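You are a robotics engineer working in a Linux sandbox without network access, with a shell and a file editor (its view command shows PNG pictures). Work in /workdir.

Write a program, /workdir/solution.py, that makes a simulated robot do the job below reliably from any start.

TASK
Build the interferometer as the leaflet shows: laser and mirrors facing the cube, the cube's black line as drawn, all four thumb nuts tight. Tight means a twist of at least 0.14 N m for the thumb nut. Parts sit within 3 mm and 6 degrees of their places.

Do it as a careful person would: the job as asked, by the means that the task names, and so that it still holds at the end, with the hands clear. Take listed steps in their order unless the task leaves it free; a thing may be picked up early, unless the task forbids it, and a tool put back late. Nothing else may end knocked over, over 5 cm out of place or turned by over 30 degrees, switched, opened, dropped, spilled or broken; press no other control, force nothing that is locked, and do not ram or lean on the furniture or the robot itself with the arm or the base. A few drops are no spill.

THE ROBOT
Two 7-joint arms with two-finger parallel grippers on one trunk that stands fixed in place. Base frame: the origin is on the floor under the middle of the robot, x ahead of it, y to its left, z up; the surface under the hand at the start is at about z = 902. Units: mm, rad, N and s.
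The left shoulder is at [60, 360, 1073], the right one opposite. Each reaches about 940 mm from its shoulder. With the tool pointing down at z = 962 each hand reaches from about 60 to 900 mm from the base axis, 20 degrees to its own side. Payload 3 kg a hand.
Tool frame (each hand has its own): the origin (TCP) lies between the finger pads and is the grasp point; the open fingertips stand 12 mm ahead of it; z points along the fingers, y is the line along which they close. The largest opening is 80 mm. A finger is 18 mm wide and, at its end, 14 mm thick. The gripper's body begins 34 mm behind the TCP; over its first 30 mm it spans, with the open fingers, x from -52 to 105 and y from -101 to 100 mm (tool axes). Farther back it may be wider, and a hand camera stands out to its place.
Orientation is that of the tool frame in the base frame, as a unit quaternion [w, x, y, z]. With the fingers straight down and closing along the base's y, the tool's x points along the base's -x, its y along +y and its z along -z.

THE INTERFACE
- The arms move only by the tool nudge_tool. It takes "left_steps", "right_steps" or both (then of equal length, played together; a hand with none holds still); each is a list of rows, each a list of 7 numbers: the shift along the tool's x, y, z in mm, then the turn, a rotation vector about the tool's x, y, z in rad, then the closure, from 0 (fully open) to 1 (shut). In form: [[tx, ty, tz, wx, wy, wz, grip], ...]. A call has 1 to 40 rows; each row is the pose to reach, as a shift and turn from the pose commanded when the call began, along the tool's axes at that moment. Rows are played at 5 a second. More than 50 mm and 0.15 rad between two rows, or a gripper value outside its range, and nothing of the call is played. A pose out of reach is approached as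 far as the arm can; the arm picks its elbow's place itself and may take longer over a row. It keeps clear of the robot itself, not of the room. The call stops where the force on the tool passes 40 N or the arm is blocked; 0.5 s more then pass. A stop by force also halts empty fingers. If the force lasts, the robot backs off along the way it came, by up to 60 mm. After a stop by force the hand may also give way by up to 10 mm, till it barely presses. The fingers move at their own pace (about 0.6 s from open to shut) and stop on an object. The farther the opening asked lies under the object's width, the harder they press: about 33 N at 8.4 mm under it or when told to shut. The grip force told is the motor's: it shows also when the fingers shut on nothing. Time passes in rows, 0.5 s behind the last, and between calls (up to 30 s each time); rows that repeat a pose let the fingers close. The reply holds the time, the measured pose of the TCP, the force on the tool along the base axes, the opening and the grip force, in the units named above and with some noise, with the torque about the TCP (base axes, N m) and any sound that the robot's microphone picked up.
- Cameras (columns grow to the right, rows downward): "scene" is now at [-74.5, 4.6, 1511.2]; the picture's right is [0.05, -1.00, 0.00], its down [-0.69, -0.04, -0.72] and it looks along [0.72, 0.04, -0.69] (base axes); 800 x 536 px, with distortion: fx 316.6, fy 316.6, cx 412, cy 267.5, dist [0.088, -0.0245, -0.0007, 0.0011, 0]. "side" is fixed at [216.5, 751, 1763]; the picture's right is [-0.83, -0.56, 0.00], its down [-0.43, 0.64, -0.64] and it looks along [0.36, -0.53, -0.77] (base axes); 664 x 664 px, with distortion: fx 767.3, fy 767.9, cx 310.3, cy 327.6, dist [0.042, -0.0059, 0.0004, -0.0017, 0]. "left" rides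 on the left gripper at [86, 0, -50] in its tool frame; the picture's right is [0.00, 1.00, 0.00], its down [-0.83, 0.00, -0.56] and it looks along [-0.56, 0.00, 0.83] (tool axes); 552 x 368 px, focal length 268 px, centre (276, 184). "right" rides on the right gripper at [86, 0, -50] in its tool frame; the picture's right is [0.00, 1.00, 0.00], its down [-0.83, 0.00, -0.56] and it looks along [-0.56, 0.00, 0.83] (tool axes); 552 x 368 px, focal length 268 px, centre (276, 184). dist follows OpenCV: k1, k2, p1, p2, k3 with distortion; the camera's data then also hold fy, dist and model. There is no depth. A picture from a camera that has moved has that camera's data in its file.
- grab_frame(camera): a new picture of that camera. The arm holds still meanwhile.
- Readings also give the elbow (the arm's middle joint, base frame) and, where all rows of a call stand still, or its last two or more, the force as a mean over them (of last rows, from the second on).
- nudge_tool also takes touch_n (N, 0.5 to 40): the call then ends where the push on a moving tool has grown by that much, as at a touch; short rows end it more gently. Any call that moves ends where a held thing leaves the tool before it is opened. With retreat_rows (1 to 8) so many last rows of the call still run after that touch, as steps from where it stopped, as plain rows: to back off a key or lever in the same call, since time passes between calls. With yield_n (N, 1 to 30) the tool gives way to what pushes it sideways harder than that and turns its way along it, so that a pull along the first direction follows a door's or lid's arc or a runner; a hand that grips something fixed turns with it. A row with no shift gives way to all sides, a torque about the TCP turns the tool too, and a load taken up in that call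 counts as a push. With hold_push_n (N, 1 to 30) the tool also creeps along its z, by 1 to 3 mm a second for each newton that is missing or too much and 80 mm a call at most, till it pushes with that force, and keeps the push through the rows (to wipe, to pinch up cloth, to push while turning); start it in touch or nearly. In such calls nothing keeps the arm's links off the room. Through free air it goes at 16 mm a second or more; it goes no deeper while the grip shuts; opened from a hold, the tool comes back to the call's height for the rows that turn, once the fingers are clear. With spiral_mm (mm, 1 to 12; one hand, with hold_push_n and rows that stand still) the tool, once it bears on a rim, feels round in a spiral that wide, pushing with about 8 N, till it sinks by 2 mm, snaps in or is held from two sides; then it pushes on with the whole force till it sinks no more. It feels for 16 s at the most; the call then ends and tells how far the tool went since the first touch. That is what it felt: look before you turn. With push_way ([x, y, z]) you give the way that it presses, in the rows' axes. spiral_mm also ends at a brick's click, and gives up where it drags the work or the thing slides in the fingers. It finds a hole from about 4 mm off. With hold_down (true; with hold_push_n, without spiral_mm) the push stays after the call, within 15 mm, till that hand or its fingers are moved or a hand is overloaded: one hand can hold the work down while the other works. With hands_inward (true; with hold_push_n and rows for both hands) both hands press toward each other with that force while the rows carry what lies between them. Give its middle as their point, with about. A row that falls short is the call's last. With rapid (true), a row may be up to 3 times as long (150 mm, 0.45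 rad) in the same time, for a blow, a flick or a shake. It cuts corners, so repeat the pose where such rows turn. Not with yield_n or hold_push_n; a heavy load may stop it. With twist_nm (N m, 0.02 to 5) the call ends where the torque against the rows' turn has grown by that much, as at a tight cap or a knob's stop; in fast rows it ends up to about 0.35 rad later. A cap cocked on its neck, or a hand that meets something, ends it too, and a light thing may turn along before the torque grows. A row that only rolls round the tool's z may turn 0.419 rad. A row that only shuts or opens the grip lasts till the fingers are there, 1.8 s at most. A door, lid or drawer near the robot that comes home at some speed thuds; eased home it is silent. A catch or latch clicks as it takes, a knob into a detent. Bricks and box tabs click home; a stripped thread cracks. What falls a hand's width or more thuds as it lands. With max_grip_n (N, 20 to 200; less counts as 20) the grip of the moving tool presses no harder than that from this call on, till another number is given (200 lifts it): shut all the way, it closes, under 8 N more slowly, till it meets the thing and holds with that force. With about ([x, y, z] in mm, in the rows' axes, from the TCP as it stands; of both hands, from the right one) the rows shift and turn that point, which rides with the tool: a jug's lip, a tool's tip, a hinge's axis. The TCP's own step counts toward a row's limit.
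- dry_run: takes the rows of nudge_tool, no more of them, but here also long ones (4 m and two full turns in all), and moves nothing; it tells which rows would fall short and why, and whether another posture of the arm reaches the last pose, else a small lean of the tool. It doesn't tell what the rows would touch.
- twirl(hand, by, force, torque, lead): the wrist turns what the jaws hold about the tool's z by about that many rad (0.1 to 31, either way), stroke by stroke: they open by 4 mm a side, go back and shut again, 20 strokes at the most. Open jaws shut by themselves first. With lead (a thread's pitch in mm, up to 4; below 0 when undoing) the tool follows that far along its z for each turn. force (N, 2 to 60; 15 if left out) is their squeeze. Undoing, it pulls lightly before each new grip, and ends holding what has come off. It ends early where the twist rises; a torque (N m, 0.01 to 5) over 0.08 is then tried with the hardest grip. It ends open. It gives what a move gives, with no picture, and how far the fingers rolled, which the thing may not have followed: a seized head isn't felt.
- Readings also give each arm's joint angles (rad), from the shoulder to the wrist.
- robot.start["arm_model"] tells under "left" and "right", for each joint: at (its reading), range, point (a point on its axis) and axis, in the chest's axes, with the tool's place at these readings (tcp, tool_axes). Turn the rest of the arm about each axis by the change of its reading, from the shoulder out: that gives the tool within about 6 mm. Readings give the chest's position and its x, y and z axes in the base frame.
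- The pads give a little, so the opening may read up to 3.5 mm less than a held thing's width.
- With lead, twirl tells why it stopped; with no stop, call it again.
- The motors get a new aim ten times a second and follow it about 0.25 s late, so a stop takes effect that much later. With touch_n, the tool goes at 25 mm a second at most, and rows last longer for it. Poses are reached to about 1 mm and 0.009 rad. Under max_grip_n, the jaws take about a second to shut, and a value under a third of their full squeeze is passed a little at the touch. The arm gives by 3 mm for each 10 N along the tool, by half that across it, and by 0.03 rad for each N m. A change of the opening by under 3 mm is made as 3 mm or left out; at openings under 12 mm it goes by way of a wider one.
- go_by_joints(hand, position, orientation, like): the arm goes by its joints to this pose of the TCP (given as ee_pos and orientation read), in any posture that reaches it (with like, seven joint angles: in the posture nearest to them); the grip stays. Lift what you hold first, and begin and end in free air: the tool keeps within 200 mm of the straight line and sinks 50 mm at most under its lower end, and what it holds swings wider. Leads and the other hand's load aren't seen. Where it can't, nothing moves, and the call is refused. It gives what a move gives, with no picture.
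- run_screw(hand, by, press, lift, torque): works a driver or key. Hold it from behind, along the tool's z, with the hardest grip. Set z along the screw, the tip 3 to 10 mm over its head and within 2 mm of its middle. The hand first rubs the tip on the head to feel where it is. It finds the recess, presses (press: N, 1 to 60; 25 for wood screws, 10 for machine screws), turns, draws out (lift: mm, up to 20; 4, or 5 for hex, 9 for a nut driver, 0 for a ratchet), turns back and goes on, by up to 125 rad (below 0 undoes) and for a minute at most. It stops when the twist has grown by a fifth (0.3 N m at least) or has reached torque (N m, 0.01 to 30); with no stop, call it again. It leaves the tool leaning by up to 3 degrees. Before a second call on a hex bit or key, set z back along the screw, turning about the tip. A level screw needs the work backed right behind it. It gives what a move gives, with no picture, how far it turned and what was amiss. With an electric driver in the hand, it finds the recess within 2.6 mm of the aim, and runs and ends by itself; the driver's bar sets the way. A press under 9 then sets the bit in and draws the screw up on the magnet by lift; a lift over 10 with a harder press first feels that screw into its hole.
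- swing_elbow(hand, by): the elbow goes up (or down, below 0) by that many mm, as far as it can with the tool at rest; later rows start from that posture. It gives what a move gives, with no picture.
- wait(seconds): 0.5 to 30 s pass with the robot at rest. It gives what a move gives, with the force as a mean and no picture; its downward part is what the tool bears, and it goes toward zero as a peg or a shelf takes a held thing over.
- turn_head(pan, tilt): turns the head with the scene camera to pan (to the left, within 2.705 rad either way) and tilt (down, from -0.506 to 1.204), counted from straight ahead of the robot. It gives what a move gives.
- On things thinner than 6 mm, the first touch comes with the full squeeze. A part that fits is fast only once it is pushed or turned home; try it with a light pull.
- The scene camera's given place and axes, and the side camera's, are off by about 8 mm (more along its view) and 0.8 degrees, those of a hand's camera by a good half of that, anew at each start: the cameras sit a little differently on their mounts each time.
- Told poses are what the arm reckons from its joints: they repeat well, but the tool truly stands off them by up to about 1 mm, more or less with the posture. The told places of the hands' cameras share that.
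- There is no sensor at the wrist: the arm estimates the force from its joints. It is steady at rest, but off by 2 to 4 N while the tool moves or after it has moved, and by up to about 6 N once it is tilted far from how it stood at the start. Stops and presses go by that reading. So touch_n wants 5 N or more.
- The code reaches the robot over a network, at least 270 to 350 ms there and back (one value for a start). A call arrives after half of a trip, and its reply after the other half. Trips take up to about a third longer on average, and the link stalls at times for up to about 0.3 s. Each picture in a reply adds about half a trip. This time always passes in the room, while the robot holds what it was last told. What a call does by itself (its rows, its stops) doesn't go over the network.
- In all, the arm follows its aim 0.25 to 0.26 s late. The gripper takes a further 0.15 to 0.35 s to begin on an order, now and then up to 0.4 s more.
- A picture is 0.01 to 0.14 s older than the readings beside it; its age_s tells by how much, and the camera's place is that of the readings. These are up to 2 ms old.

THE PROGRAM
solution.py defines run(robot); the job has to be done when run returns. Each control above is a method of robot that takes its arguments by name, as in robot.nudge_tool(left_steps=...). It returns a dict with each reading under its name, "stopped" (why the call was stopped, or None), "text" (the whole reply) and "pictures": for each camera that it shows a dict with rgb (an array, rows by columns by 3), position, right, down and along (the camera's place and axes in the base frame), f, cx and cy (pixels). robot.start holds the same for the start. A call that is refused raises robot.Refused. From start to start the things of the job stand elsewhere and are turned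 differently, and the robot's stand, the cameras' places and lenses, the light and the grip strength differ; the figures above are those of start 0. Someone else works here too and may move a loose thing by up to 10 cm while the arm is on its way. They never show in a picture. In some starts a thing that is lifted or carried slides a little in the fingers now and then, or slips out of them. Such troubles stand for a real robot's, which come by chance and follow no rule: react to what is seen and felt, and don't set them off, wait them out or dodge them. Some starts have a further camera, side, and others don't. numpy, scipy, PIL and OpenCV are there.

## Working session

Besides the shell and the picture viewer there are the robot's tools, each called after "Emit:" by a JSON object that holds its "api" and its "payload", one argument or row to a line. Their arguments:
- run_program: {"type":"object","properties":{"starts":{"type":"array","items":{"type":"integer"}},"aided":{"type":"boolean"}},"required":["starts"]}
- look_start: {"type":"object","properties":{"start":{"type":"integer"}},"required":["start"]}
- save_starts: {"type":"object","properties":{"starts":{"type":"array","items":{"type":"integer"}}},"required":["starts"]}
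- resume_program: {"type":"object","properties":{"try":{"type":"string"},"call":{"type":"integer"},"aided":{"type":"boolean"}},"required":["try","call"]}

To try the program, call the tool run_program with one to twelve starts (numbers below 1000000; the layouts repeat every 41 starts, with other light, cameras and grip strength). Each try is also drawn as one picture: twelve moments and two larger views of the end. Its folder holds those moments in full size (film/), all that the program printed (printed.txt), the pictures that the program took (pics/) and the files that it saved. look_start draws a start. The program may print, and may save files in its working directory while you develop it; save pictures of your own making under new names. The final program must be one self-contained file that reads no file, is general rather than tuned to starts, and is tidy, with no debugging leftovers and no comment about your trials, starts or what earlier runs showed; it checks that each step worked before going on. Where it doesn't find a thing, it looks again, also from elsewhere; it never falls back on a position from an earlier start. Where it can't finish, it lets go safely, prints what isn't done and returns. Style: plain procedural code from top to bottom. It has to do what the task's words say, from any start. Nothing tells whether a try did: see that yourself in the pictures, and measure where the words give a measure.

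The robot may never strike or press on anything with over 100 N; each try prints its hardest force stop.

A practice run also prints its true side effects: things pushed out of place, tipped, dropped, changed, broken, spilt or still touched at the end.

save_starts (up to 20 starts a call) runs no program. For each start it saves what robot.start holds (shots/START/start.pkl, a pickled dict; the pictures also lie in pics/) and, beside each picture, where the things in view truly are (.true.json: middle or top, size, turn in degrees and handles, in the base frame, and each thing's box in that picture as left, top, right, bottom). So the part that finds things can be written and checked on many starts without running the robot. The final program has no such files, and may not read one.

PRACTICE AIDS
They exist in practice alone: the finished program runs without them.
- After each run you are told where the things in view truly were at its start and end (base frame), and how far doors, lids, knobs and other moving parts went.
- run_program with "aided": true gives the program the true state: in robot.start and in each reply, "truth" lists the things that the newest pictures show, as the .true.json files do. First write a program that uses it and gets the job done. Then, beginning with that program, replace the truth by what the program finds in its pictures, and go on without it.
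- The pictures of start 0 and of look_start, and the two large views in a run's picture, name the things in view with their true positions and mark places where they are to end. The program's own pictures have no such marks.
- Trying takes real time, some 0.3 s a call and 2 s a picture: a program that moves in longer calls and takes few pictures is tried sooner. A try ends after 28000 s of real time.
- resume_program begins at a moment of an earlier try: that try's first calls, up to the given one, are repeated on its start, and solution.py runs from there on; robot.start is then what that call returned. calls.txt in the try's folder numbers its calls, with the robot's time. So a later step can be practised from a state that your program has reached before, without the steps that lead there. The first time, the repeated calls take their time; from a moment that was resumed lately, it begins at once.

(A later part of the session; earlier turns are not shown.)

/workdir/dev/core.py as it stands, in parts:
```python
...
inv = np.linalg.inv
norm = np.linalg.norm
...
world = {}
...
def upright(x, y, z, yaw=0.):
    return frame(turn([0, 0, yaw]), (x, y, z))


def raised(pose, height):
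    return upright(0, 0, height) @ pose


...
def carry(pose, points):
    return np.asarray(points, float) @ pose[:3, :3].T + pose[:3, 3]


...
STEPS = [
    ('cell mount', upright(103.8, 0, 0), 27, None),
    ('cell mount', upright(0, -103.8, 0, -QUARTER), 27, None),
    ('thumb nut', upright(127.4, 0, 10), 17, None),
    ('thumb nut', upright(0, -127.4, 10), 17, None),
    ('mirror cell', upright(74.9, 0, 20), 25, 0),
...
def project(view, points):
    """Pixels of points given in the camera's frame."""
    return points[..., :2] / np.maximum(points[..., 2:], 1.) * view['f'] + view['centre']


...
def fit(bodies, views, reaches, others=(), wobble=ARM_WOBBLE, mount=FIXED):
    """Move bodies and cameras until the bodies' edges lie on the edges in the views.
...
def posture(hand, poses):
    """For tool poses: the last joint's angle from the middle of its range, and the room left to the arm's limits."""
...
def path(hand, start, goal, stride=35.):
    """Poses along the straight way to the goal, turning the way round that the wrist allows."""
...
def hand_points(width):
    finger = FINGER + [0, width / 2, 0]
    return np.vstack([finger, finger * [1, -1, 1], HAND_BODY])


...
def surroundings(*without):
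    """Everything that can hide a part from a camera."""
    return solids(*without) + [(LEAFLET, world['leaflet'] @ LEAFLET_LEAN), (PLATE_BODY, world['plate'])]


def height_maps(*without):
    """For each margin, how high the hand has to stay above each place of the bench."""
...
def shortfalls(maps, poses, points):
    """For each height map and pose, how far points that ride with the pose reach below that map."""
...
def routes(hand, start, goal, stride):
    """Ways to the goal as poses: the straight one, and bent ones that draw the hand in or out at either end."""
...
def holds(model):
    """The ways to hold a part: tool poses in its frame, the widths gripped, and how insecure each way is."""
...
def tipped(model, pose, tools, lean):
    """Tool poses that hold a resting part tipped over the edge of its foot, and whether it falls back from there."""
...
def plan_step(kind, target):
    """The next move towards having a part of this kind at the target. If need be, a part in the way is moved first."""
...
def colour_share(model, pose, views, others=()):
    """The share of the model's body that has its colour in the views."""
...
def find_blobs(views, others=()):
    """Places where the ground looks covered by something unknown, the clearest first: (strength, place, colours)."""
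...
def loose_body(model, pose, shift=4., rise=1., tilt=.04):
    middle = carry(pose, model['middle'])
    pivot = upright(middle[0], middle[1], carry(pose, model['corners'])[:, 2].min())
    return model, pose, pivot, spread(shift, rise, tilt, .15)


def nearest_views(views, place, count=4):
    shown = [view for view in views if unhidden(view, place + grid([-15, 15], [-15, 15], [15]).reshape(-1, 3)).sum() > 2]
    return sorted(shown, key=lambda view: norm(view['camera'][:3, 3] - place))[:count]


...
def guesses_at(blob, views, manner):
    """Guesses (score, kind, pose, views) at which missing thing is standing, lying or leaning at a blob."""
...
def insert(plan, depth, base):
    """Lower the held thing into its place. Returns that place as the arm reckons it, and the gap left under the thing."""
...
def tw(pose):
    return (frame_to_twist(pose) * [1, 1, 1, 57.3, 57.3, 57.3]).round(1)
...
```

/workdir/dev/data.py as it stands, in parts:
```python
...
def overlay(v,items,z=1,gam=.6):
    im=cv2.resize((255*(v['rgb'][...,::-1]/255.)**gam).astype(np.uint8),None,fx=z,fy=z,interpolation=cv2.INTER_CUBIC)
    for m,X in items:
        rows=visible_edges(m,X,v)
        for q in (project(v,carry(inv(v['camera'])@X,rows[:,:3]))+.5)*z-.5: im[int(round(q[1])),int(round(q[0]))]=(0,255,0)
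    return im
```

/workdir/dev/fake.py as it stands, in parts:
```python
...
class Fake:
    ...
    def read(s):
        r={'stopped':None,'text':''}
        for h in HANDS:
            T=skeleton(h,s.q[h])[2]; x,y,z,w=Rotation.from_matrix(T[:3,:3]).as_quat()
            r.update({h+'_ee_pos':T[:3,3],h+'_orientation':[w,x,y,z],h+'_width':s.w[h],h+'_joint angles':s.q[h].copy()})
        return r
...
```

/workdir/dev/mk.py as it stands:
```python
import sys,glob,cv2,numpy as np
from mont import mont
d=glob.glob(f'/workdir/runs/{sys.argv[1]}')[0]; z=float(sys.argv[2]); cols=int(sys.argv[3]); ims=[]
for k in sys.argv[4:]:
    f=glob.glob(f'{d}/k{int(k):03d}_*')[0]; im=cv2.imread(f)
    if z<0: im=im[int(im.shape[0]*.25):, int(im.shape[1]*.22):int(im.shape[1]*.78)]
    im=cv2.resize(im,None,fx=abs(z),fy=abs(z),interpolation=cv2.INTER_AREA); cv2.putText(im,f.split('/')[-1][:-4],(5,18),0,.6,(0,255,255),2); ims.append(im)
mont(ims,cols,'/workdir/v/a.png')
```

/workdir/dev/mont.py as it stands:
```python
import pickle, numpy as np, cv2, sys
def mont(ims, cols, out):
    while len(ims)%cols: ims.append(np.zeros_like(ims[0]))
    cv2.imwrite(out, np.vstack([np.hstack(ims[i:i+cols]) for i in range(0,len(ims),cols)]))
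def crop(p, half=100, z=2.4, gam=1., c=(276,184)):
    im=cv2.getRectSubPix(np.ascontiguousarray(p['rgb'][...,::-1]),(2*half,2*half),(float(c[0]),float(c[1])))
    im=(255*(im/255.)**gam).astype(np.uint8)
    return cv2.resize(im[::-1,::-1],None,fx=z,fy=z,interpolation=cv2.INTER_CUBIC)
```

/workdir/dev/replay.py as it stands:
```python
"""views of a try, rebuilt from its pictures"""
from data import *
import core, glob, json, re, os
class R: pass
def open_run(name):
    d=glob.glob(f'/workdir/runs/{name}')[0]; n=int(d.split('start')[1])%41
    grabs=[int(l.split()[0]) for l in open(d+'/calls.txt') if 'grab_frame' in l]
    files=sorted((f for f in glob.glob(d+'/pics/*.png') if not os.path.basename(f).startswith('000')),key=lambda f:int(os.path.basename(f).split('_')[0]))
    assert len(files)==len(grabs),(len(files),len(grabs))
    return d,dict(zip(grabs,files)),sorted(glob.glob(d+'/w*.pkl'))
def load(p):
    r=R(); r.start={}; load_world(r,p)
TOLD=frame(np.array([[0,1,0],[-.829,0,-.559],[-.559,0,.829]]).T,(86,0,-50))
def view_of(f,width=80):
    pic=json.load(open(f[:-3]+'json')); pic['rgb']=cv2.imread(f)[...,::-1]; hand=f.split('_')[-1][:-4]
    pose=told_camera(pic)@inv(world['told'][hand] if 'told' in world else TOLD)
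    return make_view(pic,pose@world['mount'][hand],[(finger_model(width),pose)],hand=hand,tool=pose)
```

```bash
cd /workdir; cat > dev/lg.sh <<'E'
#!/bin/bash
# the log of a try from the first step on, without the routine lines and the uneventful steps
python3 - "$1" <<'P'
import sys,re
L=open(f'/workdir/runs/{sys.argv[1]}/log.txt').read().split('\n'); L=L[next((i for i,l in enumerate(L) if l.startswith('0 ')),0):]
L=[re.sub(r'(\d)\.\d\d?(?=[ \]])|(\d)\.(?=[ \]])',lambda m:m.group(0),re.sub(' +',' ',l)).replace('slipped out of the fingers','SLIP').replace('is not where it should be','LOST') for l in L if not re.match(r'  (held|fit|target|gap|strokes|twirl the|review|ways| lower)',l)]
out=[]
for i,l in enumerate(L):
    plain=re.match(r'\d+ .* True',l) and (i+1<len(L) and re.match(r'\d+ |inspect|$',L[i+1])) and not (i and L[i-1].startswith((' found','TROU')))
    if l.startswith(' SPIRAL'): l=' SPIRAL '+l.split()[1]
    if l.startswith('inspect') or l.startswith(' DROP') or plain or not l: continue
    l=l[:140]
    if out and re.sub(r'[\d.\- ]','',l)==re.sub(r'[\d.\- ]','',out[-1]): continue
    out.append(l)
print(*out,sep='\n')
P
E
dev/lg.sh 022_start6; echo; dev/lg.sh 022_start8 | awk '!s[substr($0,1,40)]++'
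```

```text
0 cell mount right True 0.79 48.0 [-28.75 0. 36.4 ] tilts [0. 0.] 
TROUBLE (0,): the cell mount SLIP 61 [-79.7 464.7 323.6] [ 45.6 -191.3 95.3]
 found cell mount 0.73 [ 29.3 -179.4 -6.4 11. -4.5 137.2]
0 cell mount right True 0.91 48.0 [-28.75 0. 30.5 ] tilts [9. 0.] 
 SPIRAL 23.88
1 cell mount right True 1.37 48.0 [-22.62 0. 22.65] tilts [16. 15.] 
TROUBLE (1,): the cell mount SLIP 109 [-79.8 464.7 323.7] [-130.8 -140.1 46.2]
 found cell mount 0.76 [-135.3 -164.4 -12.2 -0.7 -1.8 -31.5]
1 cell mount right True 0.72 48.0 [-28.75 0. 22.75] tilts [2. 0.] 
2 thumb nut right True 0.6 22 [-3. 0. 18.] tilts [2. 0.] 
TROUBLE (2,): the thumb nut SLIP 153 [-79.7 464.7 323.6] [ -17.2 -283.8 31.6]
 found thumb nut 0.88 [ -14.6 -281.9 -10.9 0.7 -0.7 -5.4]
2 thumb nut right True 0.59 22 [-3. 0. 18.] tilts [1. 0.] 
TROUBLE (3,): the thumb nut SLIP 197 [-79.7 464.7 323.6] [-142.2 -307.7 32.5]
 found thumb nut 0.82 [-139.6 -305.5 -13.2 0.3 -1.9 -0.1]
3 thumb nut left True 0.58 22 [-3. 0. 18.] tilts [2. 0.] 
TROUBLE (3,): the thumb nut SLIP 220 [-187.8 -109.8 30.1] [ -80. -390. 322.9]
 found thumb nut 0.81 [-221. -110.4 -13.6 -0.7 -1.1 3.6]
3 thumb nut left True 0.57 22 [-3. 0. 18.] tilts [1. 0.] 
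4 mirror cell right True 0.4 9.0 [ 0. 0. 43.] tilts [1. 0.] 
TROUBLE (4,): the mirror cell SLIP 269 [-79.8 464. 323.2] [ 94.7 -126.6 68.1]
 found mirror cell 0.77 [ 94.4 -126.9 -2. -0.6 -0.2 -35.6]
4 mirror cell right True 0.38 9.0 [ 0. 0. 43.] tilts [1. 0.] 
 SPIRAL 21.68
stops so far: 1, the hardest at 40 N
stopped in row 2 (right hand): it sank and bears again, or is held from two sides; the commanded pose is now the measured one [-2.55 1.05 24
6 prism table left True 2.2 33.0 [ 0. -26.83 18.86] tilts [38. 38.] 
TROUBLE (6,): no free way for the left hand 342 [-49.8 398.1 32.1] [ -81.2 -390.3 322.6]
TROUBLE (6,): row 1 steps farther than a row can; nothing moved 346 [-49.5 397.6 32.3] [ -81.3 -390.4 322.6]
6 prism table left True 2.49 33.0 [ 0. -26.83 18.38] tilts [37. 38.] 
9 laser head left True 1.41 28.0 [-20.39 0. 22.97] tilts [7. 7.] 
TROUBLE (9,): the laser head SLIP 452 [ 0.3 167.6 80. ] [ -81.3 -390.6 322.5]
 at target 0.92 [147. -73.9 26. 0.6 0.3 179.9]
10 clamp bridge left True 0.52 62 [-0. 0. 27.4] tilts [0. 0.] 
TROUBLE (10,): the clamp bridge SLIP 475 [ 73.4 225.7 76.8] [ -81.3 -390.5 322.5]
 found clamp bridge 0.96 [ 73.5 227.5 -9.8 0.1 0.1 85.6]
10 clamp bridge left True 0.32 62 [ 0. 0. 27.4] tilts [0. 0.] 
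11 thumb nut right True 0.61 22 [-3. 0. 18.] tilts [2. 0.] 
TROUBLE (11,): the thumb nut SLIP 527 [-78.3 463.8 324.5] [ 2.4 -319.1 31.2]
 found thumb nut 0.91 [ 4.9 -318.5 -11. 0.6 -1. 4.8]
11 thumb nut right True 0.58 22 [-3. 0. 18.] tilts [1. 0.] 
TROUBLE (12,): the thumb nut SLIP 571 [-78.2 463.8 324.5] [-168.5 -129.3 29.4]
 found thumb nut 0.83 [-171.9 -122.7 -13.2 -0.1 -1.2 2.3]
12 thumb nut left True 0.59 22 [-3. 0. 18.] tilts [1. 0.] 
13 lens holder left True 0.82 48 [ 0.39 0. 39.14] tilts [7. 8.] 
TROUBLE (13,): the lens holder SLIP 616 [-114.8 426.7 53.2] [ -80.5 -389.7 323.9]
 found lens holder 0.87 [-116.5 461.9 -10.1 -0.1 0.1 8.3]
13 lens holder left True 1.22 48 [ 0.39 0. 39.14] tilts [8. 8.] 
TROUBLE (13,): the lens holder SLIP 639 [-90.1 122.3 76.9] [ -80.4 -389.8 323.8]
 found lens holder 0.85 [-102.8 123.6 -2.4 -19.2 -20.4 85.1]
13 lens holder left False 0.9 24 [ 0. -8.48 17.32] tilts [ 3. 23.] 
14 lens cell right True 0.44 9.0 [ 0. 0. 43.] tilts [1. 0.] 
TROUBLE (14,): the lens cell SLIP 714 [-79.2 464.8 323.1] [ 116.9 -216.2 76.5]
TROUBLE (14,): no lens cell can be taken 761 [-79.9 464. 323.1] [ 157.7 -427.8 208.9]
FAILED 14

1 cell mount right True 0.72 48.0 [-28.75 0. 30.5 ] tilts [0. 0.] 
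TROUBLE (1,): the cell mount SLIP 82 [-130.2 464. 320.4] [ 11.3 -136.9 89.2]
 at target 0.09 [-103.8 -73.2 19.2 -0.5 -0.1 179.7]
 found cell mount 0.79 [ 33.7 -133.9 -1.1 0.1 -0.4 -141.5]
1 cell mount right True 0.7 48.0 [-28.75 0. 30.5 ] tilts [0. 0.] 
2 thumb nut right True 0.74 22 [-3. 0. 18.] tilts [2. 0.] 
TROUBLE (2,): the thumb nut SLIP 124 [-130.2 464.1 320. ] [ -8.1 -63. 96.1]
 at target 0.17 [-127.8 -73.2 12.8 -0.4 0.2 -90. ]
2 thumb nut right True 0.75 22 [-3. 0. 18.] tilts [2. 0.] 
TROUBLE (2,): the thumb nut SLIP 181 [-129.6 464.2 320.8] [ 1.7 -39.8 65.7]
 at target 0.16 [-127.6 -73.2 13.6 -0.7 0.2 -90. ]
 found thumb nut 0.81 [ 3.9 -37.7 -0.4 0.2 0.1 -5.6]
2 thumb nut right True 0.76 22 [-3. 0. 18.] tilts [1. 0.] 
TROUBLE (2,): the thumb nut SLIP 243 [-130.1 464. 320.2] [-158.5 -488.7 29.3]
 found thumb nut 0.86 [ 53.9 -25.4 -0.3 0.6 -1.5 -2.6]
TROUBLE (2,): the thumb nut SLIP 285 [-131.1 464.3 321.8] [ 39.2 -205.2 31.9]
 found thumb nut 0.91 [ 40.9 -201.4 -10.5 0.4 -1.2 4.2]
2 thumb nut right True 0.82 22 [-3. 0. 18.] tilts [1. 0.] 
4 mirror cell right True 0.4 9.0 [ 0. 0. 43.] tilts [0. 0.] 
TROUBLE (4,): the mirror cell SLIP 354 [-131.1 464.3 321.8] [76.5 0. 89.3]
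 at target 0.77 [ -0.1 -147.9 19.2 0. -0.2 -91. ]
5 mirror cell right True 0.43 9.0 [ 0. 0. 43.] tilts [0. 0.] 
TROUBLE (5,): the mirror cell SLIP 377 [-131.1 464.3 321.8] [ -8.9 -218.7 61.5]
 found mirror cell 0.86 [ -10.6 -217.4 -11.3 -0.5 -0.7 -92.7]
5 mirror cell right True 0.45 9.0 [ 0. -7.9 43. ] tilts [1. 0.] 
 SPIRAL 22.06
stopped in row 2 (right hand): it sank and bears again, or is held from two sides; the commanded pose is now the measured one [-1.5 0.26 24.
6 prism table left True 2.19 33.0 [ 0. 26.83 18.38] tilts [38. 37.] 
TROUBLE (6,): the prism table SLIP 439 [-70.2 31.6 62.2] [-129.5 -389.7 319.9]
 found prism table 0.87 [-32.4 32.7 -0.7 -0.1 0.6 99. ]
6 prism table left True 2.27 33.0 [ 0. 26.83 18.38] tilts [37. 37.] 
7 splitter cube right True 0.55 25.4 [-0. 0. 26.4] tilts [1. 0.] 
TROUBLE (7,): the splitter cube SLIP 492 [-129.8 463.6 320.1] [-99.8 89.7 51.3]
 found splitter cube 0.88 [-132.4 108.8 1.2 71.5 67.8 -71.3]
7 splitter cube left False 2.06 25.4 [ 3. 0. 12.7] tilts [0. 0.] 
TROUBLE (7,): the splitter cube SLIP 514 [-200. 299.7 49.3] [-130.3 -389.2 321.2]
 found splitter cube 0.95 [-200.4 288.5 0.4 -85.6 -24.3 24.9]
7 splitter cube left False 2.0 25.4 [ 0. -5.04 14.2 ] tilts [28. 60.] -0.22 
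TROUBLE (7,): no free way for the left hand 534 [-207.3 300.5 30.2] [-130.1 -389.2 321.1]
7 splitter cube left False 2.08 25.4 [ 0. -3. 12.7] tilts [1. 0.] 
7 splitter cube left False 2.07 25.4 [ 0. -7.95 14.2 ] tilts [30. 60.] -0.22 
7 splitter cube left False 2.09 25.4 [ 0. -3. 12.7] tilts [0. 0.] 
7 splitter cube right False 1.83 25.4 [ 0. 4.74 15.08] tilts [51. 38.] 0.22 
TROUBLE (7,): the splitter cube SLIP 657 [-129.8 463.9 320. ] [-104.7 -232.8 31.2]
 found splitter cube 0.84 [-107.3 -239.4 -10.2 0.2 -0.1 -142.5]
7 splitter cube right True 0.43 25.4 [ 0. 0. 21.05] tilts [0. 0.] 
8 laser riser left False 2.18 72.0 [ 0. -2.12 17.8 ] tilts [45. 45.] 0.4
TROUBLE (8,): the laser riser LOST 701 [291.2 358.6 33.1] [-129.6 -390.6 318.1]
 found laser riser 0.93 [291.4 355.6 -12.7 -0.3 -0.2 11.1]
8 laser riser left False 2.2 72.0 [ 0. -2.12 20.62] tilts [45. 45.] 0.4
TROUBLE (8,): the laser riser LOST 715 [291.5 358.1 24.6] [-129.7 -390.6 318.1]
 found laser riser 0.93 [292.3 355.6 -12.7 -0.4 -0.2 13.1]
8 laser riser left False 2.17 72.0 [ 0. 2.12 20.62] tilts [45. 45.] 0.4
TROUBLE (8,): the laser riser LOST 729 [291.6 358.8 32.7] [-129.7 -390.6 318.1]
 found laser riser 0.94 [292.1 355.6 -12.7 -0.3 -0.2 13.2]
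8 laser riser left False 2.16 72.0 [ 0. -2.12 20.62] tilts [45. 45.] 0.4
TROUBLE (8,): the laser riser LOST 743 [292. 358.7 33. ] [-129.7 -390.6 318.1]
 found laser riser 0.93 [292. 355.4 -12.6 -0.3 -0.2 13.1]
TROUBLE (8,): the laser riser LOST 757 [291.7 358.5 23.9] [-129.7 -390.6 318.1]
 found laser riser 0.93 [292.9 355.9 -12.5 -0.3 -0.1 15.9]
8 laser riser left False 2.15 72.0 [ 0. -2.12 20.62] tilts [45. 45.] 0.4
TROUBLE (8,): the laser riser LOST 771 [292.8 359.3 33.1] [-129.7 -390.6 318.1]
 found laser riser 0.93 [293.1 355.8 -12.3 -0.4 -0.2 16. ]
8 laser riser left False 2.12 72.0 [ 0. -2.12 17.8 ] tilts [45. 45.] 0.4
TROUBLE (8,): the laser riser LOST 785 [292.4 358.3 32.2] [-129.7 -390.6 318.1]
 found laser riser 0.92 [293. 355.6 -12.3 -0.4 -0.2 16.1]
TROUBLE (8,): the laser riser LOST 799 [292.6 358.8 23.9] [-129.7 -390.6 318.1]
 found laser riser 0.92 [293.9 356.1 -12.5 -0.4 -0.2 18.3]
TROUBLE (8,): the laser riser LOST 813 [293.9 359.2 31. ] [-129.7 -390.6 318.1]
 found laser riser 0.92 [293.8 357. -12.7 -0.4 -0.2 16.8]
TROUBLE (8,): the laser riser LOST 827 [293.2 360.3 32.6] [-129.7 -390.7 318.1]
 found laser riser 0.93 [294. 357.1 -12.6 -0.4 -0.4 16.9]
TROUBLE (8,): the laser riser LOST 841 [293.8 358.7 33.2] [-129.7 -390.6 318.1]
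 found laser riser 0.93 [293.5 357. -12.4 -0.4 -0.2 16.8]
8 laser riser left False 2.13 72.0 [ 0. -2.12 17.8 ] tilts [45. 45.] 0.4
TROUBLE (8,): the laser riser LOST 855 [293.6 360. 32.8] [-129.7 -390.7 318. ]
 found laser riser 0.93 [293.9 356.8 -12.5 -0.4 -0.3 16.7]
TROUBLE (8,): the laser riser LOST 869 [293.7 360.8 32.6] [-129.7 -390.7 318.1]
 found laser riser 0.93 [293.7 357. -12.7 -0.4 -0.3 16.8]
TROUBLE (8,): the laser riser LOST 888 [293.6 359.3 32.7] [-129.9 -390.8 318. ]
 found laser riser 0.93 [294.1 356.9 -12.7 -0.3 -0.4 16.8]
TROUBLE (8,): the laser riser LOST 902 [293.8 360.5 32.7] [-129.9 -390.8 318. ]
 found laser riser 0.92 [294. 357. -12.9 -0.3 -0.2 17.1]
TROUBLE (8,): the laser riser LOST 916 [293.3 359.6 32.4] [-129.9 -390.8 318. ]
 found laser riser 0.93 [294. 356.6 -12.8 -0.4 -0.2 17. ]
TROUBLE (8,): the laser riser LOST 930 [293.3 359.9 32.9] [-129.9 -390.8 318. ]
 found laser riser 0.92 [294. 356.8 -12.5 -0.4 -0.2 17.3]
TROUBLE (8,): the laser riser LOST 944 [294.3 359.9 32.9] [-129.9 -390.8 318. ]
 found laser riser 0.93 [294. 356.5 -12.5 -0.4 -0.3 17.3]
TROUBLE (8,): the laser riser LOST 958 [293.6 359.5 32.5] [-129.9 -390.8 318. ]
 found laser riser 0.91 [294. 356.4 -12.7 -0.4 -0.3 17.2]
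TROUBLE (8,): the laser riser LOST 972 [293.8 359.8 33. ] [-129.9 -390.8 318. ]
FAILED 8
 found laser riser 0.93 [293.9 356.5 -12.5 -0.4 -0.2 17.3]
13 lens holder left True 0.54 48 [-0. 0. 18.67] tilts [0. 0.] 
TROUBLE (13,): the lens holder SLIP 991 [ 5.8 79.8 93.5] [-129.9 -390.8 318. ]
 at target 0.12 [ 64.8 -74. 4.3 -0. 0.1 -1.4]
 found lens holder 0.86 [ 1.6 98.1 10.8 124.9 -8.1 122.5]
13 lens holder left False 2.62 48 [ 9.9 0. 36.94] tilts [16. 75.] -0.22 
14 lens cell right True 0.44 9.0 [ 0. 0. 43.] tilts [0. 0.] 
TROUBLE (14,): the lens cell SLIP 1057 [-130.3 465.6 319.6] [-103.2 -187.3 60.5]
 found lens cell 0.74 [-101.9 -187.5 -10.8 -0.3 0.1 -92.7]
15 viewing screen right False 3.38 24.0 [-26.33 0. -0.77] tilts [56. 54.] 
TROUBLE (15,): no free way for the right hand 1091 [-130.3 465.6 319.6] [ -0.5 64.4 121.7]
15 viewing screen right False 3.57 24.0 [-9.5 0. 6.5] tilts [34. 76.] -0.22 
15 viewing screen right False 3.78 24.0 [-26.33 0. -0.77] tilts [56. 54.] 
15 viewing screen right False 3.97 24.0 [-9.5 0. 6.5] tilts [34. 76.] -0.22 
15 viewing screen right False 4.18 24.0 [26.33 0. -0.77] tilts [56. 54.] 
15 viewing screen right False 4.37 24.0 [-9.5 0. 6.5] tilts [34. 76.] -0.22 
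15 viewing screen right False 4.58 24.0 [-26.33 0. -0.77] tilts [56. 54.] 
15 viewing screen right False 4.77 24.0 [-9.5 0. 6.5] tilts [34. 76.] -0.22 
15 viewing screen right False 4.98 24.0 [-26.33 0. -0.77] tilts [56. 54.] 
15 viewing screen right False 5.17 24.0 [-9.5 0. 6.5] tilts [34. 76.] -0.22 
15 viewing screen right False 5.38 24.0 [-26.33 0. -0.77] tilts [56. 54.] 
15 viewing screen right False 5.57 24.0 [-9.5 0. 6.5] tilts [34. 76.] -0.22 
15 viewing screen right False 5.78 24.0 [-26.33 0. -0.77] tilts [56. 54.] 
15 viewing screen right False 5.97 24.0 [-9.5 0. 6.5] tilts [34. 76.] -0.22 
15 viewing screen right False 6.18 24.0 [-26.33 0. -0.77] tilts [56. 54.] 
15 viewing screen right False 6.37 24.0 [-9.5 0. 6.5] tilts [34. 76.] -0.22 
15 viewing screen right False 6.58 24.0 [-26.33 0. -0.77] tilts [56. 54.] 
15 viewing screen right False 6.77 24.0 [-9.5 0. 6.5] tilts [34. 76.] -0.22 
15 viewing screen right False 6.98 24.0 [-26.33 0. -0.77] tilts [56. 54.] 
15 viewing screen right False 7.17 24.0 [-9.5 0. 6.5] tilts [34. 76.] -0.22 
FAILED 15
```

```bash
cd /workdir; grep -n "screen\|review white" runs/022_start8/log.txt | head -8 | cut -c1-160; ls runs/022_start8/*.pkl | xargs -n1 basename | tr '\n' ' ' | cut -c1-900; cat > /tmp/w/x.py <<'E'
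import sys; sys.path.insert(0,'/workdir/dev')
from replay import *
d,files,ws=open_run('022_start8'); last=None
for w in ws:
    load(w); t=[t for t in world['things'] if t['kind']=='viewing screen'][0]
    s=None if t['pose'] is None else str(tw(inv(world['plate'])@t['pose']))
    if s!=last: print(w.split('/')[-1],s)
    last=s
E
cd /tmp/w; python3 x.py
```

```text
19:  found viewing screen 0.71 [-379.2 -607.7   72.  -132.2  -82.4  -37.6]
149:  review white 0.94 408.0
382:15 viewing screen right False 3.38 24.0 [-26.33   0.    -0.77] tilts [56. 54.]  
384:15 viewing screen right False 3.57 24.0 [-9.5  0.   6.5] tilts [34. 76.] -0.22 
386:15 viewing screen right False 3.78 24.0 [-26.33   0.    -0.77] tilts [56. 54.]  
388:15 viewing screen right False 3.97 24.0 [-9.5  0.   6.5] tilts [34. 76.] -0.22 
390:15 viewing screen right False 4.18 24.0 [26.33  0.   -0.77] tilts [56. 54.]  
392:15 viewing screen right False 4.37 24.0 [-9.5  0.   6.5] tilts [34. 76.] -0.22 
w0048_0.pkl w0071_1.pkl w0085_1.pkl w0113_2.pkl w0127_2.pkl w0184_2.pkl w0246_2.pkl w0288_2.pkl w0319_3.pkl w0338_4.pkl w0357_4.pkl w0366_5.pkl w0380_5.pkl w0426_6.pkl w0442_6.pkl w0478_7.pkl w0495_7.pkl w0517_7.pkl w0543_7.pkl w0558_7.pkl w0575_7.pkl w0592_7.pkl w0609_7.pkl w0626_7.pkl w0642_7.pkl w0660_7.pkl w0692_8.pkl w0702_8.pkl w0716_8.pkl w0730_8.pkl w0744_8.pkl w0758_8.pkl w0772_8.pkl w0786_8.pkl w0800_8.pkl w0814_8.pkl w0828_8.pkl w0842_8.pkl w0856_8.pkl w0870_8.pkl w0889_8.pkl w0903_8.pkl w0917_8.pkl w0931_8.pkl w0945_8.pkl w0959_8.pkl w0973_13.pkl w0994_13.pkl w1020_13.pkl w1045_14.pkl w1060_14.pkl w1091_15.pkl w1092_15.pkl 
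w0048_0.pkl [-379.2 -607.7   72.  -132.2  -82.4  -37.6]
```

View /workdir/runs/022_start8/film.png

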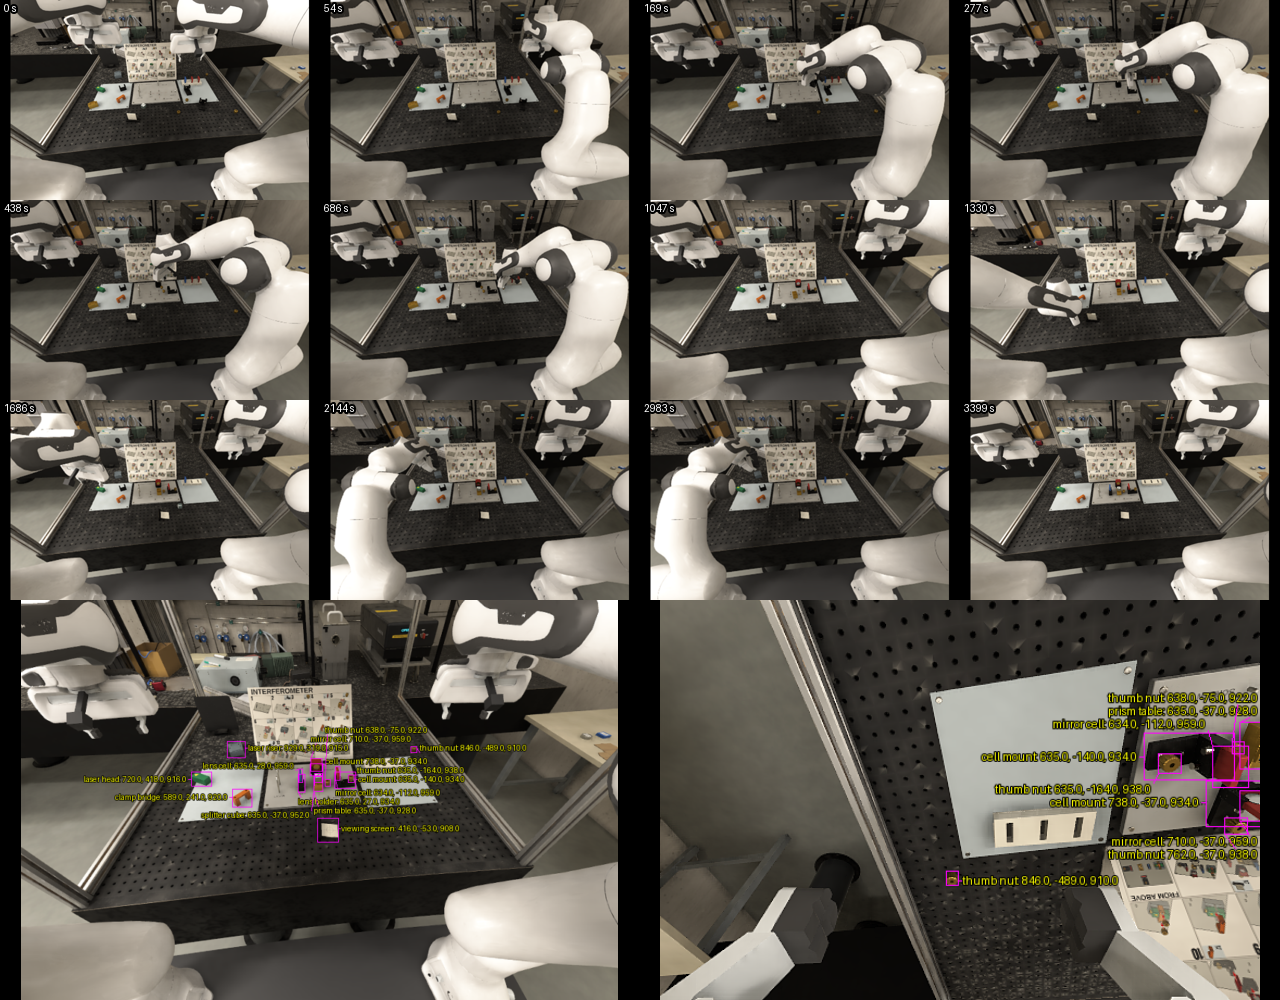

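```bash
cd /workdir; head -22 runs/022_start8/log.txt | grep -v ways | cut -c1-100; cat > /tmp/w/x.py <<'E'
import sys; sys.path.insert(0,'/workdir/dev')
from t16 import *
d,files,ws=open_run('022_start8'); load(ws[0])
V=[view_of(f) for c,f in sorted(files.items()) if c<=48]; print(len(V))
t=[t for t in world['things'] if t['kind']=='viewing screen'][0]; t['pose']=None; m=t['model']
X=upright(398,143,900,np.radians(80)); near=nearest_views(V,X[:3,3])
r=fit([loose_body(m,X)],near,(4,3,2),surroundings()); print(r['support'],r['seen'],colour_share(m,r['poses'][0],near,surroundings()))
for b in find_blobs(V,surroundings()):
    if norm(b[1]-X[:3,3])<90: print(round(b[0],2),b[1]-X[:3,3],{k:round(float(v),2) for k,v in b[2].items() if v>.1},[(round(g[0],2),g[1]) for g in guesses_at(b,V,'standing')])
ims=[]
for v in near:
    q=project(v,carry(inv(v['camera']),carry(X,m['middle']))).astype(int); im=overlay(v,[(m,r['poses'][0])],2)
    im=cv2.copyMakeBorder(im,200,200,200,200,0); ims.append(im[2*q[1]:2*q[1]+400,2*q[0]:2*q[0]+400])
mont(ims,4,'/workdir/v/a.png')
E
cd /tmp/w; python3 x.py
```

```text
scene 0.81
plate right 0.96 [634.5 -37.6 912.9  -0.1   0.   -0.3]
plate left 0.97 [634.5 -37.2 912.9   0.    0.   -0.1]
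  found lens holder 0.85 [ 79.2 282.8 -11.4   0.2  -0.3  23.4]
  found cell mount 0.8 [  -3.2 -228.4  -10.8    0.     0.5 -173.4]
  found laser head 0.9 [ 83.4 451.4 -10.7  -0.6  -0.5  59.8]
  found prism table 0.87 [-85.2 454.8 -10.5   0.2  -0.4  23.1]
  found laser riser 0.89 [291.5 355.1 -12.3  -0.1  -0.2  11. ]
  found clamp bridge 0.93 [-45.8 277.9 -10.3  -0.1  -0.5  45.1]
  found thumb nut 0.87 [ 211.9 -452.6  -12.5   -1.2   -2.7   -4.4]
  found thumb nut 0.87 [-100.8 -196.4  -10.2   -1.1   -1.5    5.5]
  found cell mount 0.82 [-161.5 -289.8  -11.6   -2.2   -0.3  161.7]
  found thumb nut 0.85 [-207.3 -115.6  -11.9   -1.5   -1.8    5.2]
rack 0.82 0.67
  found thumb nut 0.93 [-237.1 -480.8  -12.4   -0.6   -0.2   -3.2]
  found splitter cube 0.96 [-129.1  116.3  -11.9    0.3    0.6 -124.6]
  found viewing screen 0.71 [-379.2 -607.7   72.  -132.2  -82.4  -37.6]
0 cell mount right True 0.72 40.0 [ 6.5  0.  14.6] tilts [2. 0.]  
  fit 14 0.8 345.0 [-0.3  0.8  0.2  0.1  0.   0.1]
  fit 15 0.74 576.0 [ 0.1  0.1  0.   0.1 -0.   0.1]
22
[0.82] [963.] 0.384246929946353
1.79 [  6.72 -14.89   1.  ] {'black': 0.52, 'white': 0.48} [(np.float64(0.64), 'viewing screen')]
```

View /workdir/v/a.png

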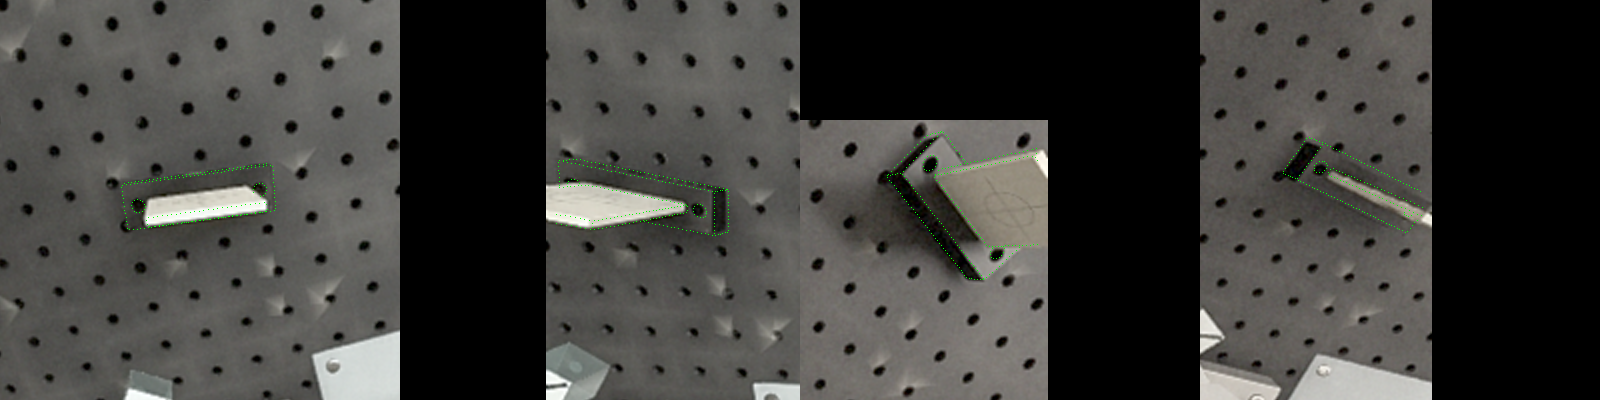

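```bash
cd /workdir; cat > /tmp/w/x.py <<'E'
import sys; sys.path.insert(0,'/workdir/dev')
from t16 import *
d,files,ws=open_run('022_start8'); load([w for w in ws if 'w0692' in w][0])
t=[t for t in world['things'] if t['kind']=='laser riser'][0]; m=t['model']
print(tw(inv(world['plate'])@world['leaflet']), tw(t['pose']))
maps=height_maps(t); tools,widths,ins=holds(m); hand='left'
for a in (0,np.pi):
    P=t['pose']@upright(0,0,0,a)@tools; tilt=np.degrees(np.arccos(-P[:,2,2])); ok=(tilt<75)&(abs(P[:,2,1])<.42); P=P[ok]; tilt=tilt[ok]; W=widths[ok]
    room=np.minimum(posture(hand,P)[1],posture(hand,raised(P,80))[1]); room0=posture(hand,P)[1]
    for w in set(W):
        for sl in (14,8):
            c=np.array(shortfalls(maps[:1],P[W==w],hand_points(min(w+sl,80)))[0]); r=room[W==w]; r0=room0[W==w]
            o=np.argsort(np.maximum(c,0)+np.maximum(-r,0))[:4]; print(a,w,sl,[(int(tilt[W==w][k]),round(float(c[k]),1),int(r[k]),int(r0[k])) for k in o])
print(world['failures'])
E
cd /tmp/w; python3 x.py | cut -c1-200 | head -14; cd /workdir/dev;  grep -A4 "^8 laser" ../runs/022_start8/log.txt | head -6 | cut -c1-200; N=$(grep -A1 "^8 laser" ../runs/022_start8/log.txt | sed -n 2p | awk '{print $2}'); python3 mk.py 022_start8 .6 2 $N $((N+1))
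```

```text
[181.8  40.9 -10.6   0.   -0.    0.1] [926.5 317.4 900.7  -0.1  -0.1  11. ]
0 72.0 14 [(52, -2.3, -45, -43), (52, -2.3, -45, -43), (52, -2.3, -45, -44), (52, -7.8, -45, -43)]
0 72.0 8 [(52, -2.3, -45, -43), (52, -2.3, -45, -43), (52, -2.3, -45, -44), (52, -7.8, -45, -43)]
0 59.0 14 [(60, 77.0, -3, 0), (60, 77.0, -3, 0), (67, 84.0, 0, 2), (60, 82.5, -3, 0)]
0 59.0 8 [(60, 77.0, -3, 0), (60, 77.0, -3, 0), (67, 84.0, 0, 2), (60, 82.5, -3, 0)]
3.141592653589793 72.0 14 [(52, -2.3, -45, -43), (52, -2.3, -45, -43), (52, -2.3, -45, -44), (52, -7.8, -45, -43)]
3.141592653589793 72.0 8 [(52, -2.3, -45, -43), (52, -2.3, -45, -43), (52, -2.3, -45, -44), (52, -7.8, -45, -43)]
3.141592653589793 59.0 14 [(60, 77.0, -3, 0), (60, 77.0, -3, 0), (67, 84.0, 0, 2), (60, 82.5, -3, 0)]
3.141592653589793 59.0 8 [(60, 77.0, -3, 0), (60, 77.0, -3, 0), (67, 84.0, 0, 2), (60, 82.5, -3, 0)]
{'left': [array([[ -0.31,   0.92,  -0.23, 560.36],
       [  0.73,   0.39,   0.56, 392.9 ],
       [  0.61,   0.01,  -0.79, 920.95],
       [  0.  ,   0.  ,   0.  ,   1.  ]]), array([[ -1.  ,   0.05,   0.  , 501.59],
       [  0.05,   1.  ,   0.  ,  59.03],
8 laser riser left False 2.18 72.0 [ 0.   -2.12 17.8 ] tilts [45. 45.]  0.4
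  fit 121 0.9 324.0 [-0.4 -1.  -0.1  0.1  0.2  0. ]
   lower stopped in row 20 (left hand): the force on the tool changed by as much as was asked; the commanded pose now lies on the row's line, as far along as the tool got 27.77 [-0.1, -1.3, 1.8]
TROUBLE (8,): the laser riser is not where it should be 701 [291.2 358.6  33.1] [-129.6 -390.6  318.1]
  found laser riser 0.93 [291.4 355.6 -12.7  -0.3  -0.2  11.1]
8 laser riser left False 2.2 72.0 [ 0.   -2.12 20.62] tilts [45. 45.]  0.4
```

View /workdir/v/a.png

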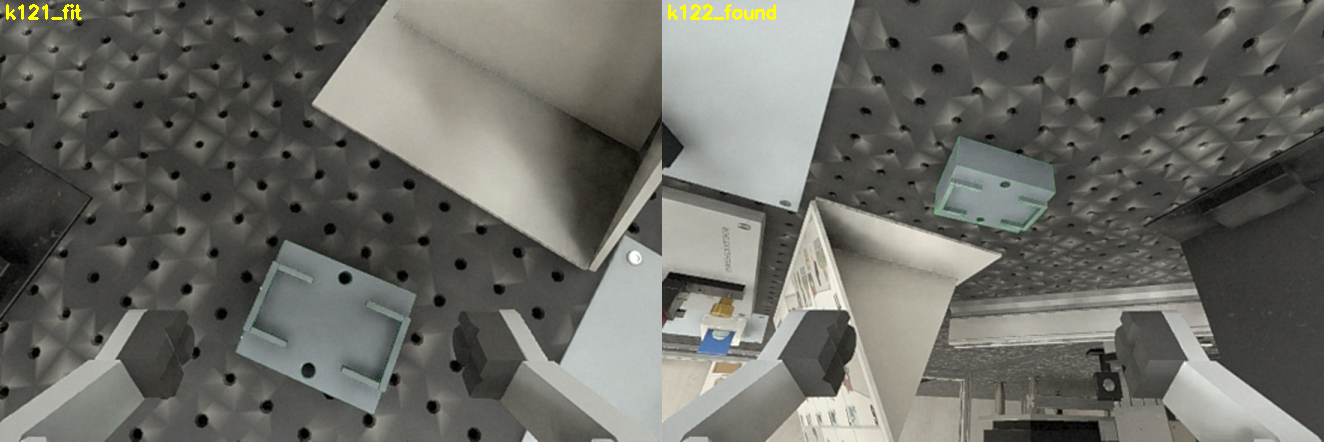

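```bash
cd /workdir; ls runs/022_start6/*_6.pkl; cat > /tmp/w/x.py <<'E'
import sys; sys.path.insert(0,'/workdir/dev')
from t16 import *
import core
def dbg(name,call,number):
    d,files,ws=open_run(name); load([w for w in ws if f'w{call:04d}' in w][0])
    kind,place,depth,base=STEPS[number]; plan=plan_step(kind,world['plate']@place); hand=plan['hand']; t=plan['thing']
    start=raised(plan['start']@plan['hold'],25)
    goal=raised(plan['end'],depth+45)@plan['hold'] if plan['final'] else raised(tipped(t['model'],plan['end'],(plan['end']@plan['hold'])[None],plan['lean'])[0][0],45)
    print(hand,plan['final'],plan['lean'],start[:3,3],goal[:3,3],start[:3,2],goal[:3,2],posture(hand,np.array([start,goal])))
    for r in list(routes(hand,start,goal,15.))[::6]:
        ro,rm=posture(hand,r); print(len(r),rm.round()[::3],ro.round(1)[::3])
import glob
dbg('022_start6',int(glob.glob('/workdir/runs/022_start6/*_6.pkl').__iter__().__next__()[-10:-6]) if 0 else min(int(f[-10:-6]) for f in glob.glob('/workdir/runs/022_start6/*_6.pkl')),6)
dbg('022_start8',517,7)
E
cd /tmp/w; time python3 x.py | cut -c1-250; sed -n 335,348p /workdir/runs/022_start6/calls.txt | tr '\n' ';'
```

```text
runs/022_start6/w0331_6.pkl
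runs/022_start6/w0356_6.pkl
left True 0.0 [533.73 362.46 942.65] [558.48 -37.14 983.7 ] [ 0.35 -0.51 -0.79] [ 0.61  0.   -0.79] (array([ 1.93, -0.89]), array([32.04, 16.76]))
49 [ 32.  24.  15.   6.  -2.  -8. -12. -14. -18. -22. -19. -15. -12.  -6.   1.   9.  17.] [ 1.9  1.6  1.4  1.1  0.9  0.8  0.8  0.8  0.7  0.4 -0.  -0.1 -0.1 -0.2 -0.4 -0.6 -0.9]
57 [ 32.  32.  26.  18.   9.   0.  -7. -12. -13. -15. -18. -18. -15. -13.  -9.  -3.   4.  12.  16.] [ 1.9  1.9  1.7  1.4  1.2  1.   0.8  0.8  0.8  0.7  0.5  0.2 -0.  -0.1 -0.1 -0.3 -0.5 -0.7 -0.9]
67 [ 32.  32.  33.   2.  -5.  -9. -12. -14. -19. -26. -24. -15. -17. -14. -13. -12.  -8.  -2.   6.  13.  14.  15.  17.] [ 1.9  1.9  1.9  1.9  1.6  1.4  1.1  0.9  0.8  0.8  0.8  0.7  0.4  0.1 -0.  -0.  -0.1 -0.3 -0.5 -0.8 -0.8 -0.9 -0.9]
79 [  32.   32.   33.  -10.  -55. -101. -112. -120. -126. -130. -131. -101.  -45.  -30.  -63.  -54.  -67.  -54.  -29.   -5.    6.   13.   13.   13.   14.   15.   17.] [ 1.9  1.9  1.9  1.9  1.9  2.   1.8  1.6  1.5  1.3  1.4  1.7  2.1  2.  -0.3 -0.5 -0
59 [ 32.  33.  30.  22.  14.   5.  -2.  -9. -14. -17. -22. -23. -18. -15.  -8.  -1.   8.  16.  20.  18.] [ 1.9  2.   1.9  1.6  1.4  1.1  1.   0.9  0.9  0.9  0.8 -0.1 -0.1 -0.1 -0.1 -0.3 -0.5 -0.8 -1.  -0.9]
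335 817.2 s grab_frame;336 818.9 s nudge_tool;337 819.9 s nudge_tool;338 825.6 s nudge_tool;339 826.0 s grab_frame;340 828.2 s nudge_tool;341 828.6 s grab_frame;342 830.2 s nudge_tool;343 831.6 s nudge_tool;344 833.8 s nudge_tool;345 835.2 s nudge_tool;346 836.6 s nudge_tool;347 842.1 s nudge_tool;348 847.0 s nudge_tool;Traceback (most recent call last):
  File "/tmp/w/x.py", line 14, in <module>
    dbg('022_start8',517,7)
    ~~~^^^^^^^^^^^^^^^^^^^^
  File "/tmp/w/x.py", line 6, in dbg
    kind,place,depth,base=STEPS[number]; plan=plan_step(kind,world['plate']@place); hand=plan['hand']; t=plan['thing']
                                              ~~~~~~~~~^^^^^^^^^^^^^^^^^^^^^^^^^^^
  File "/workdir/dev/core.py", line 1044, in plan_step
    raise LookupError(f'no {kind} can be taken')
LookupError: no splitter cube can be taken

real	0m3.354s
user	0m3.355s
sys	0m0.153s
```

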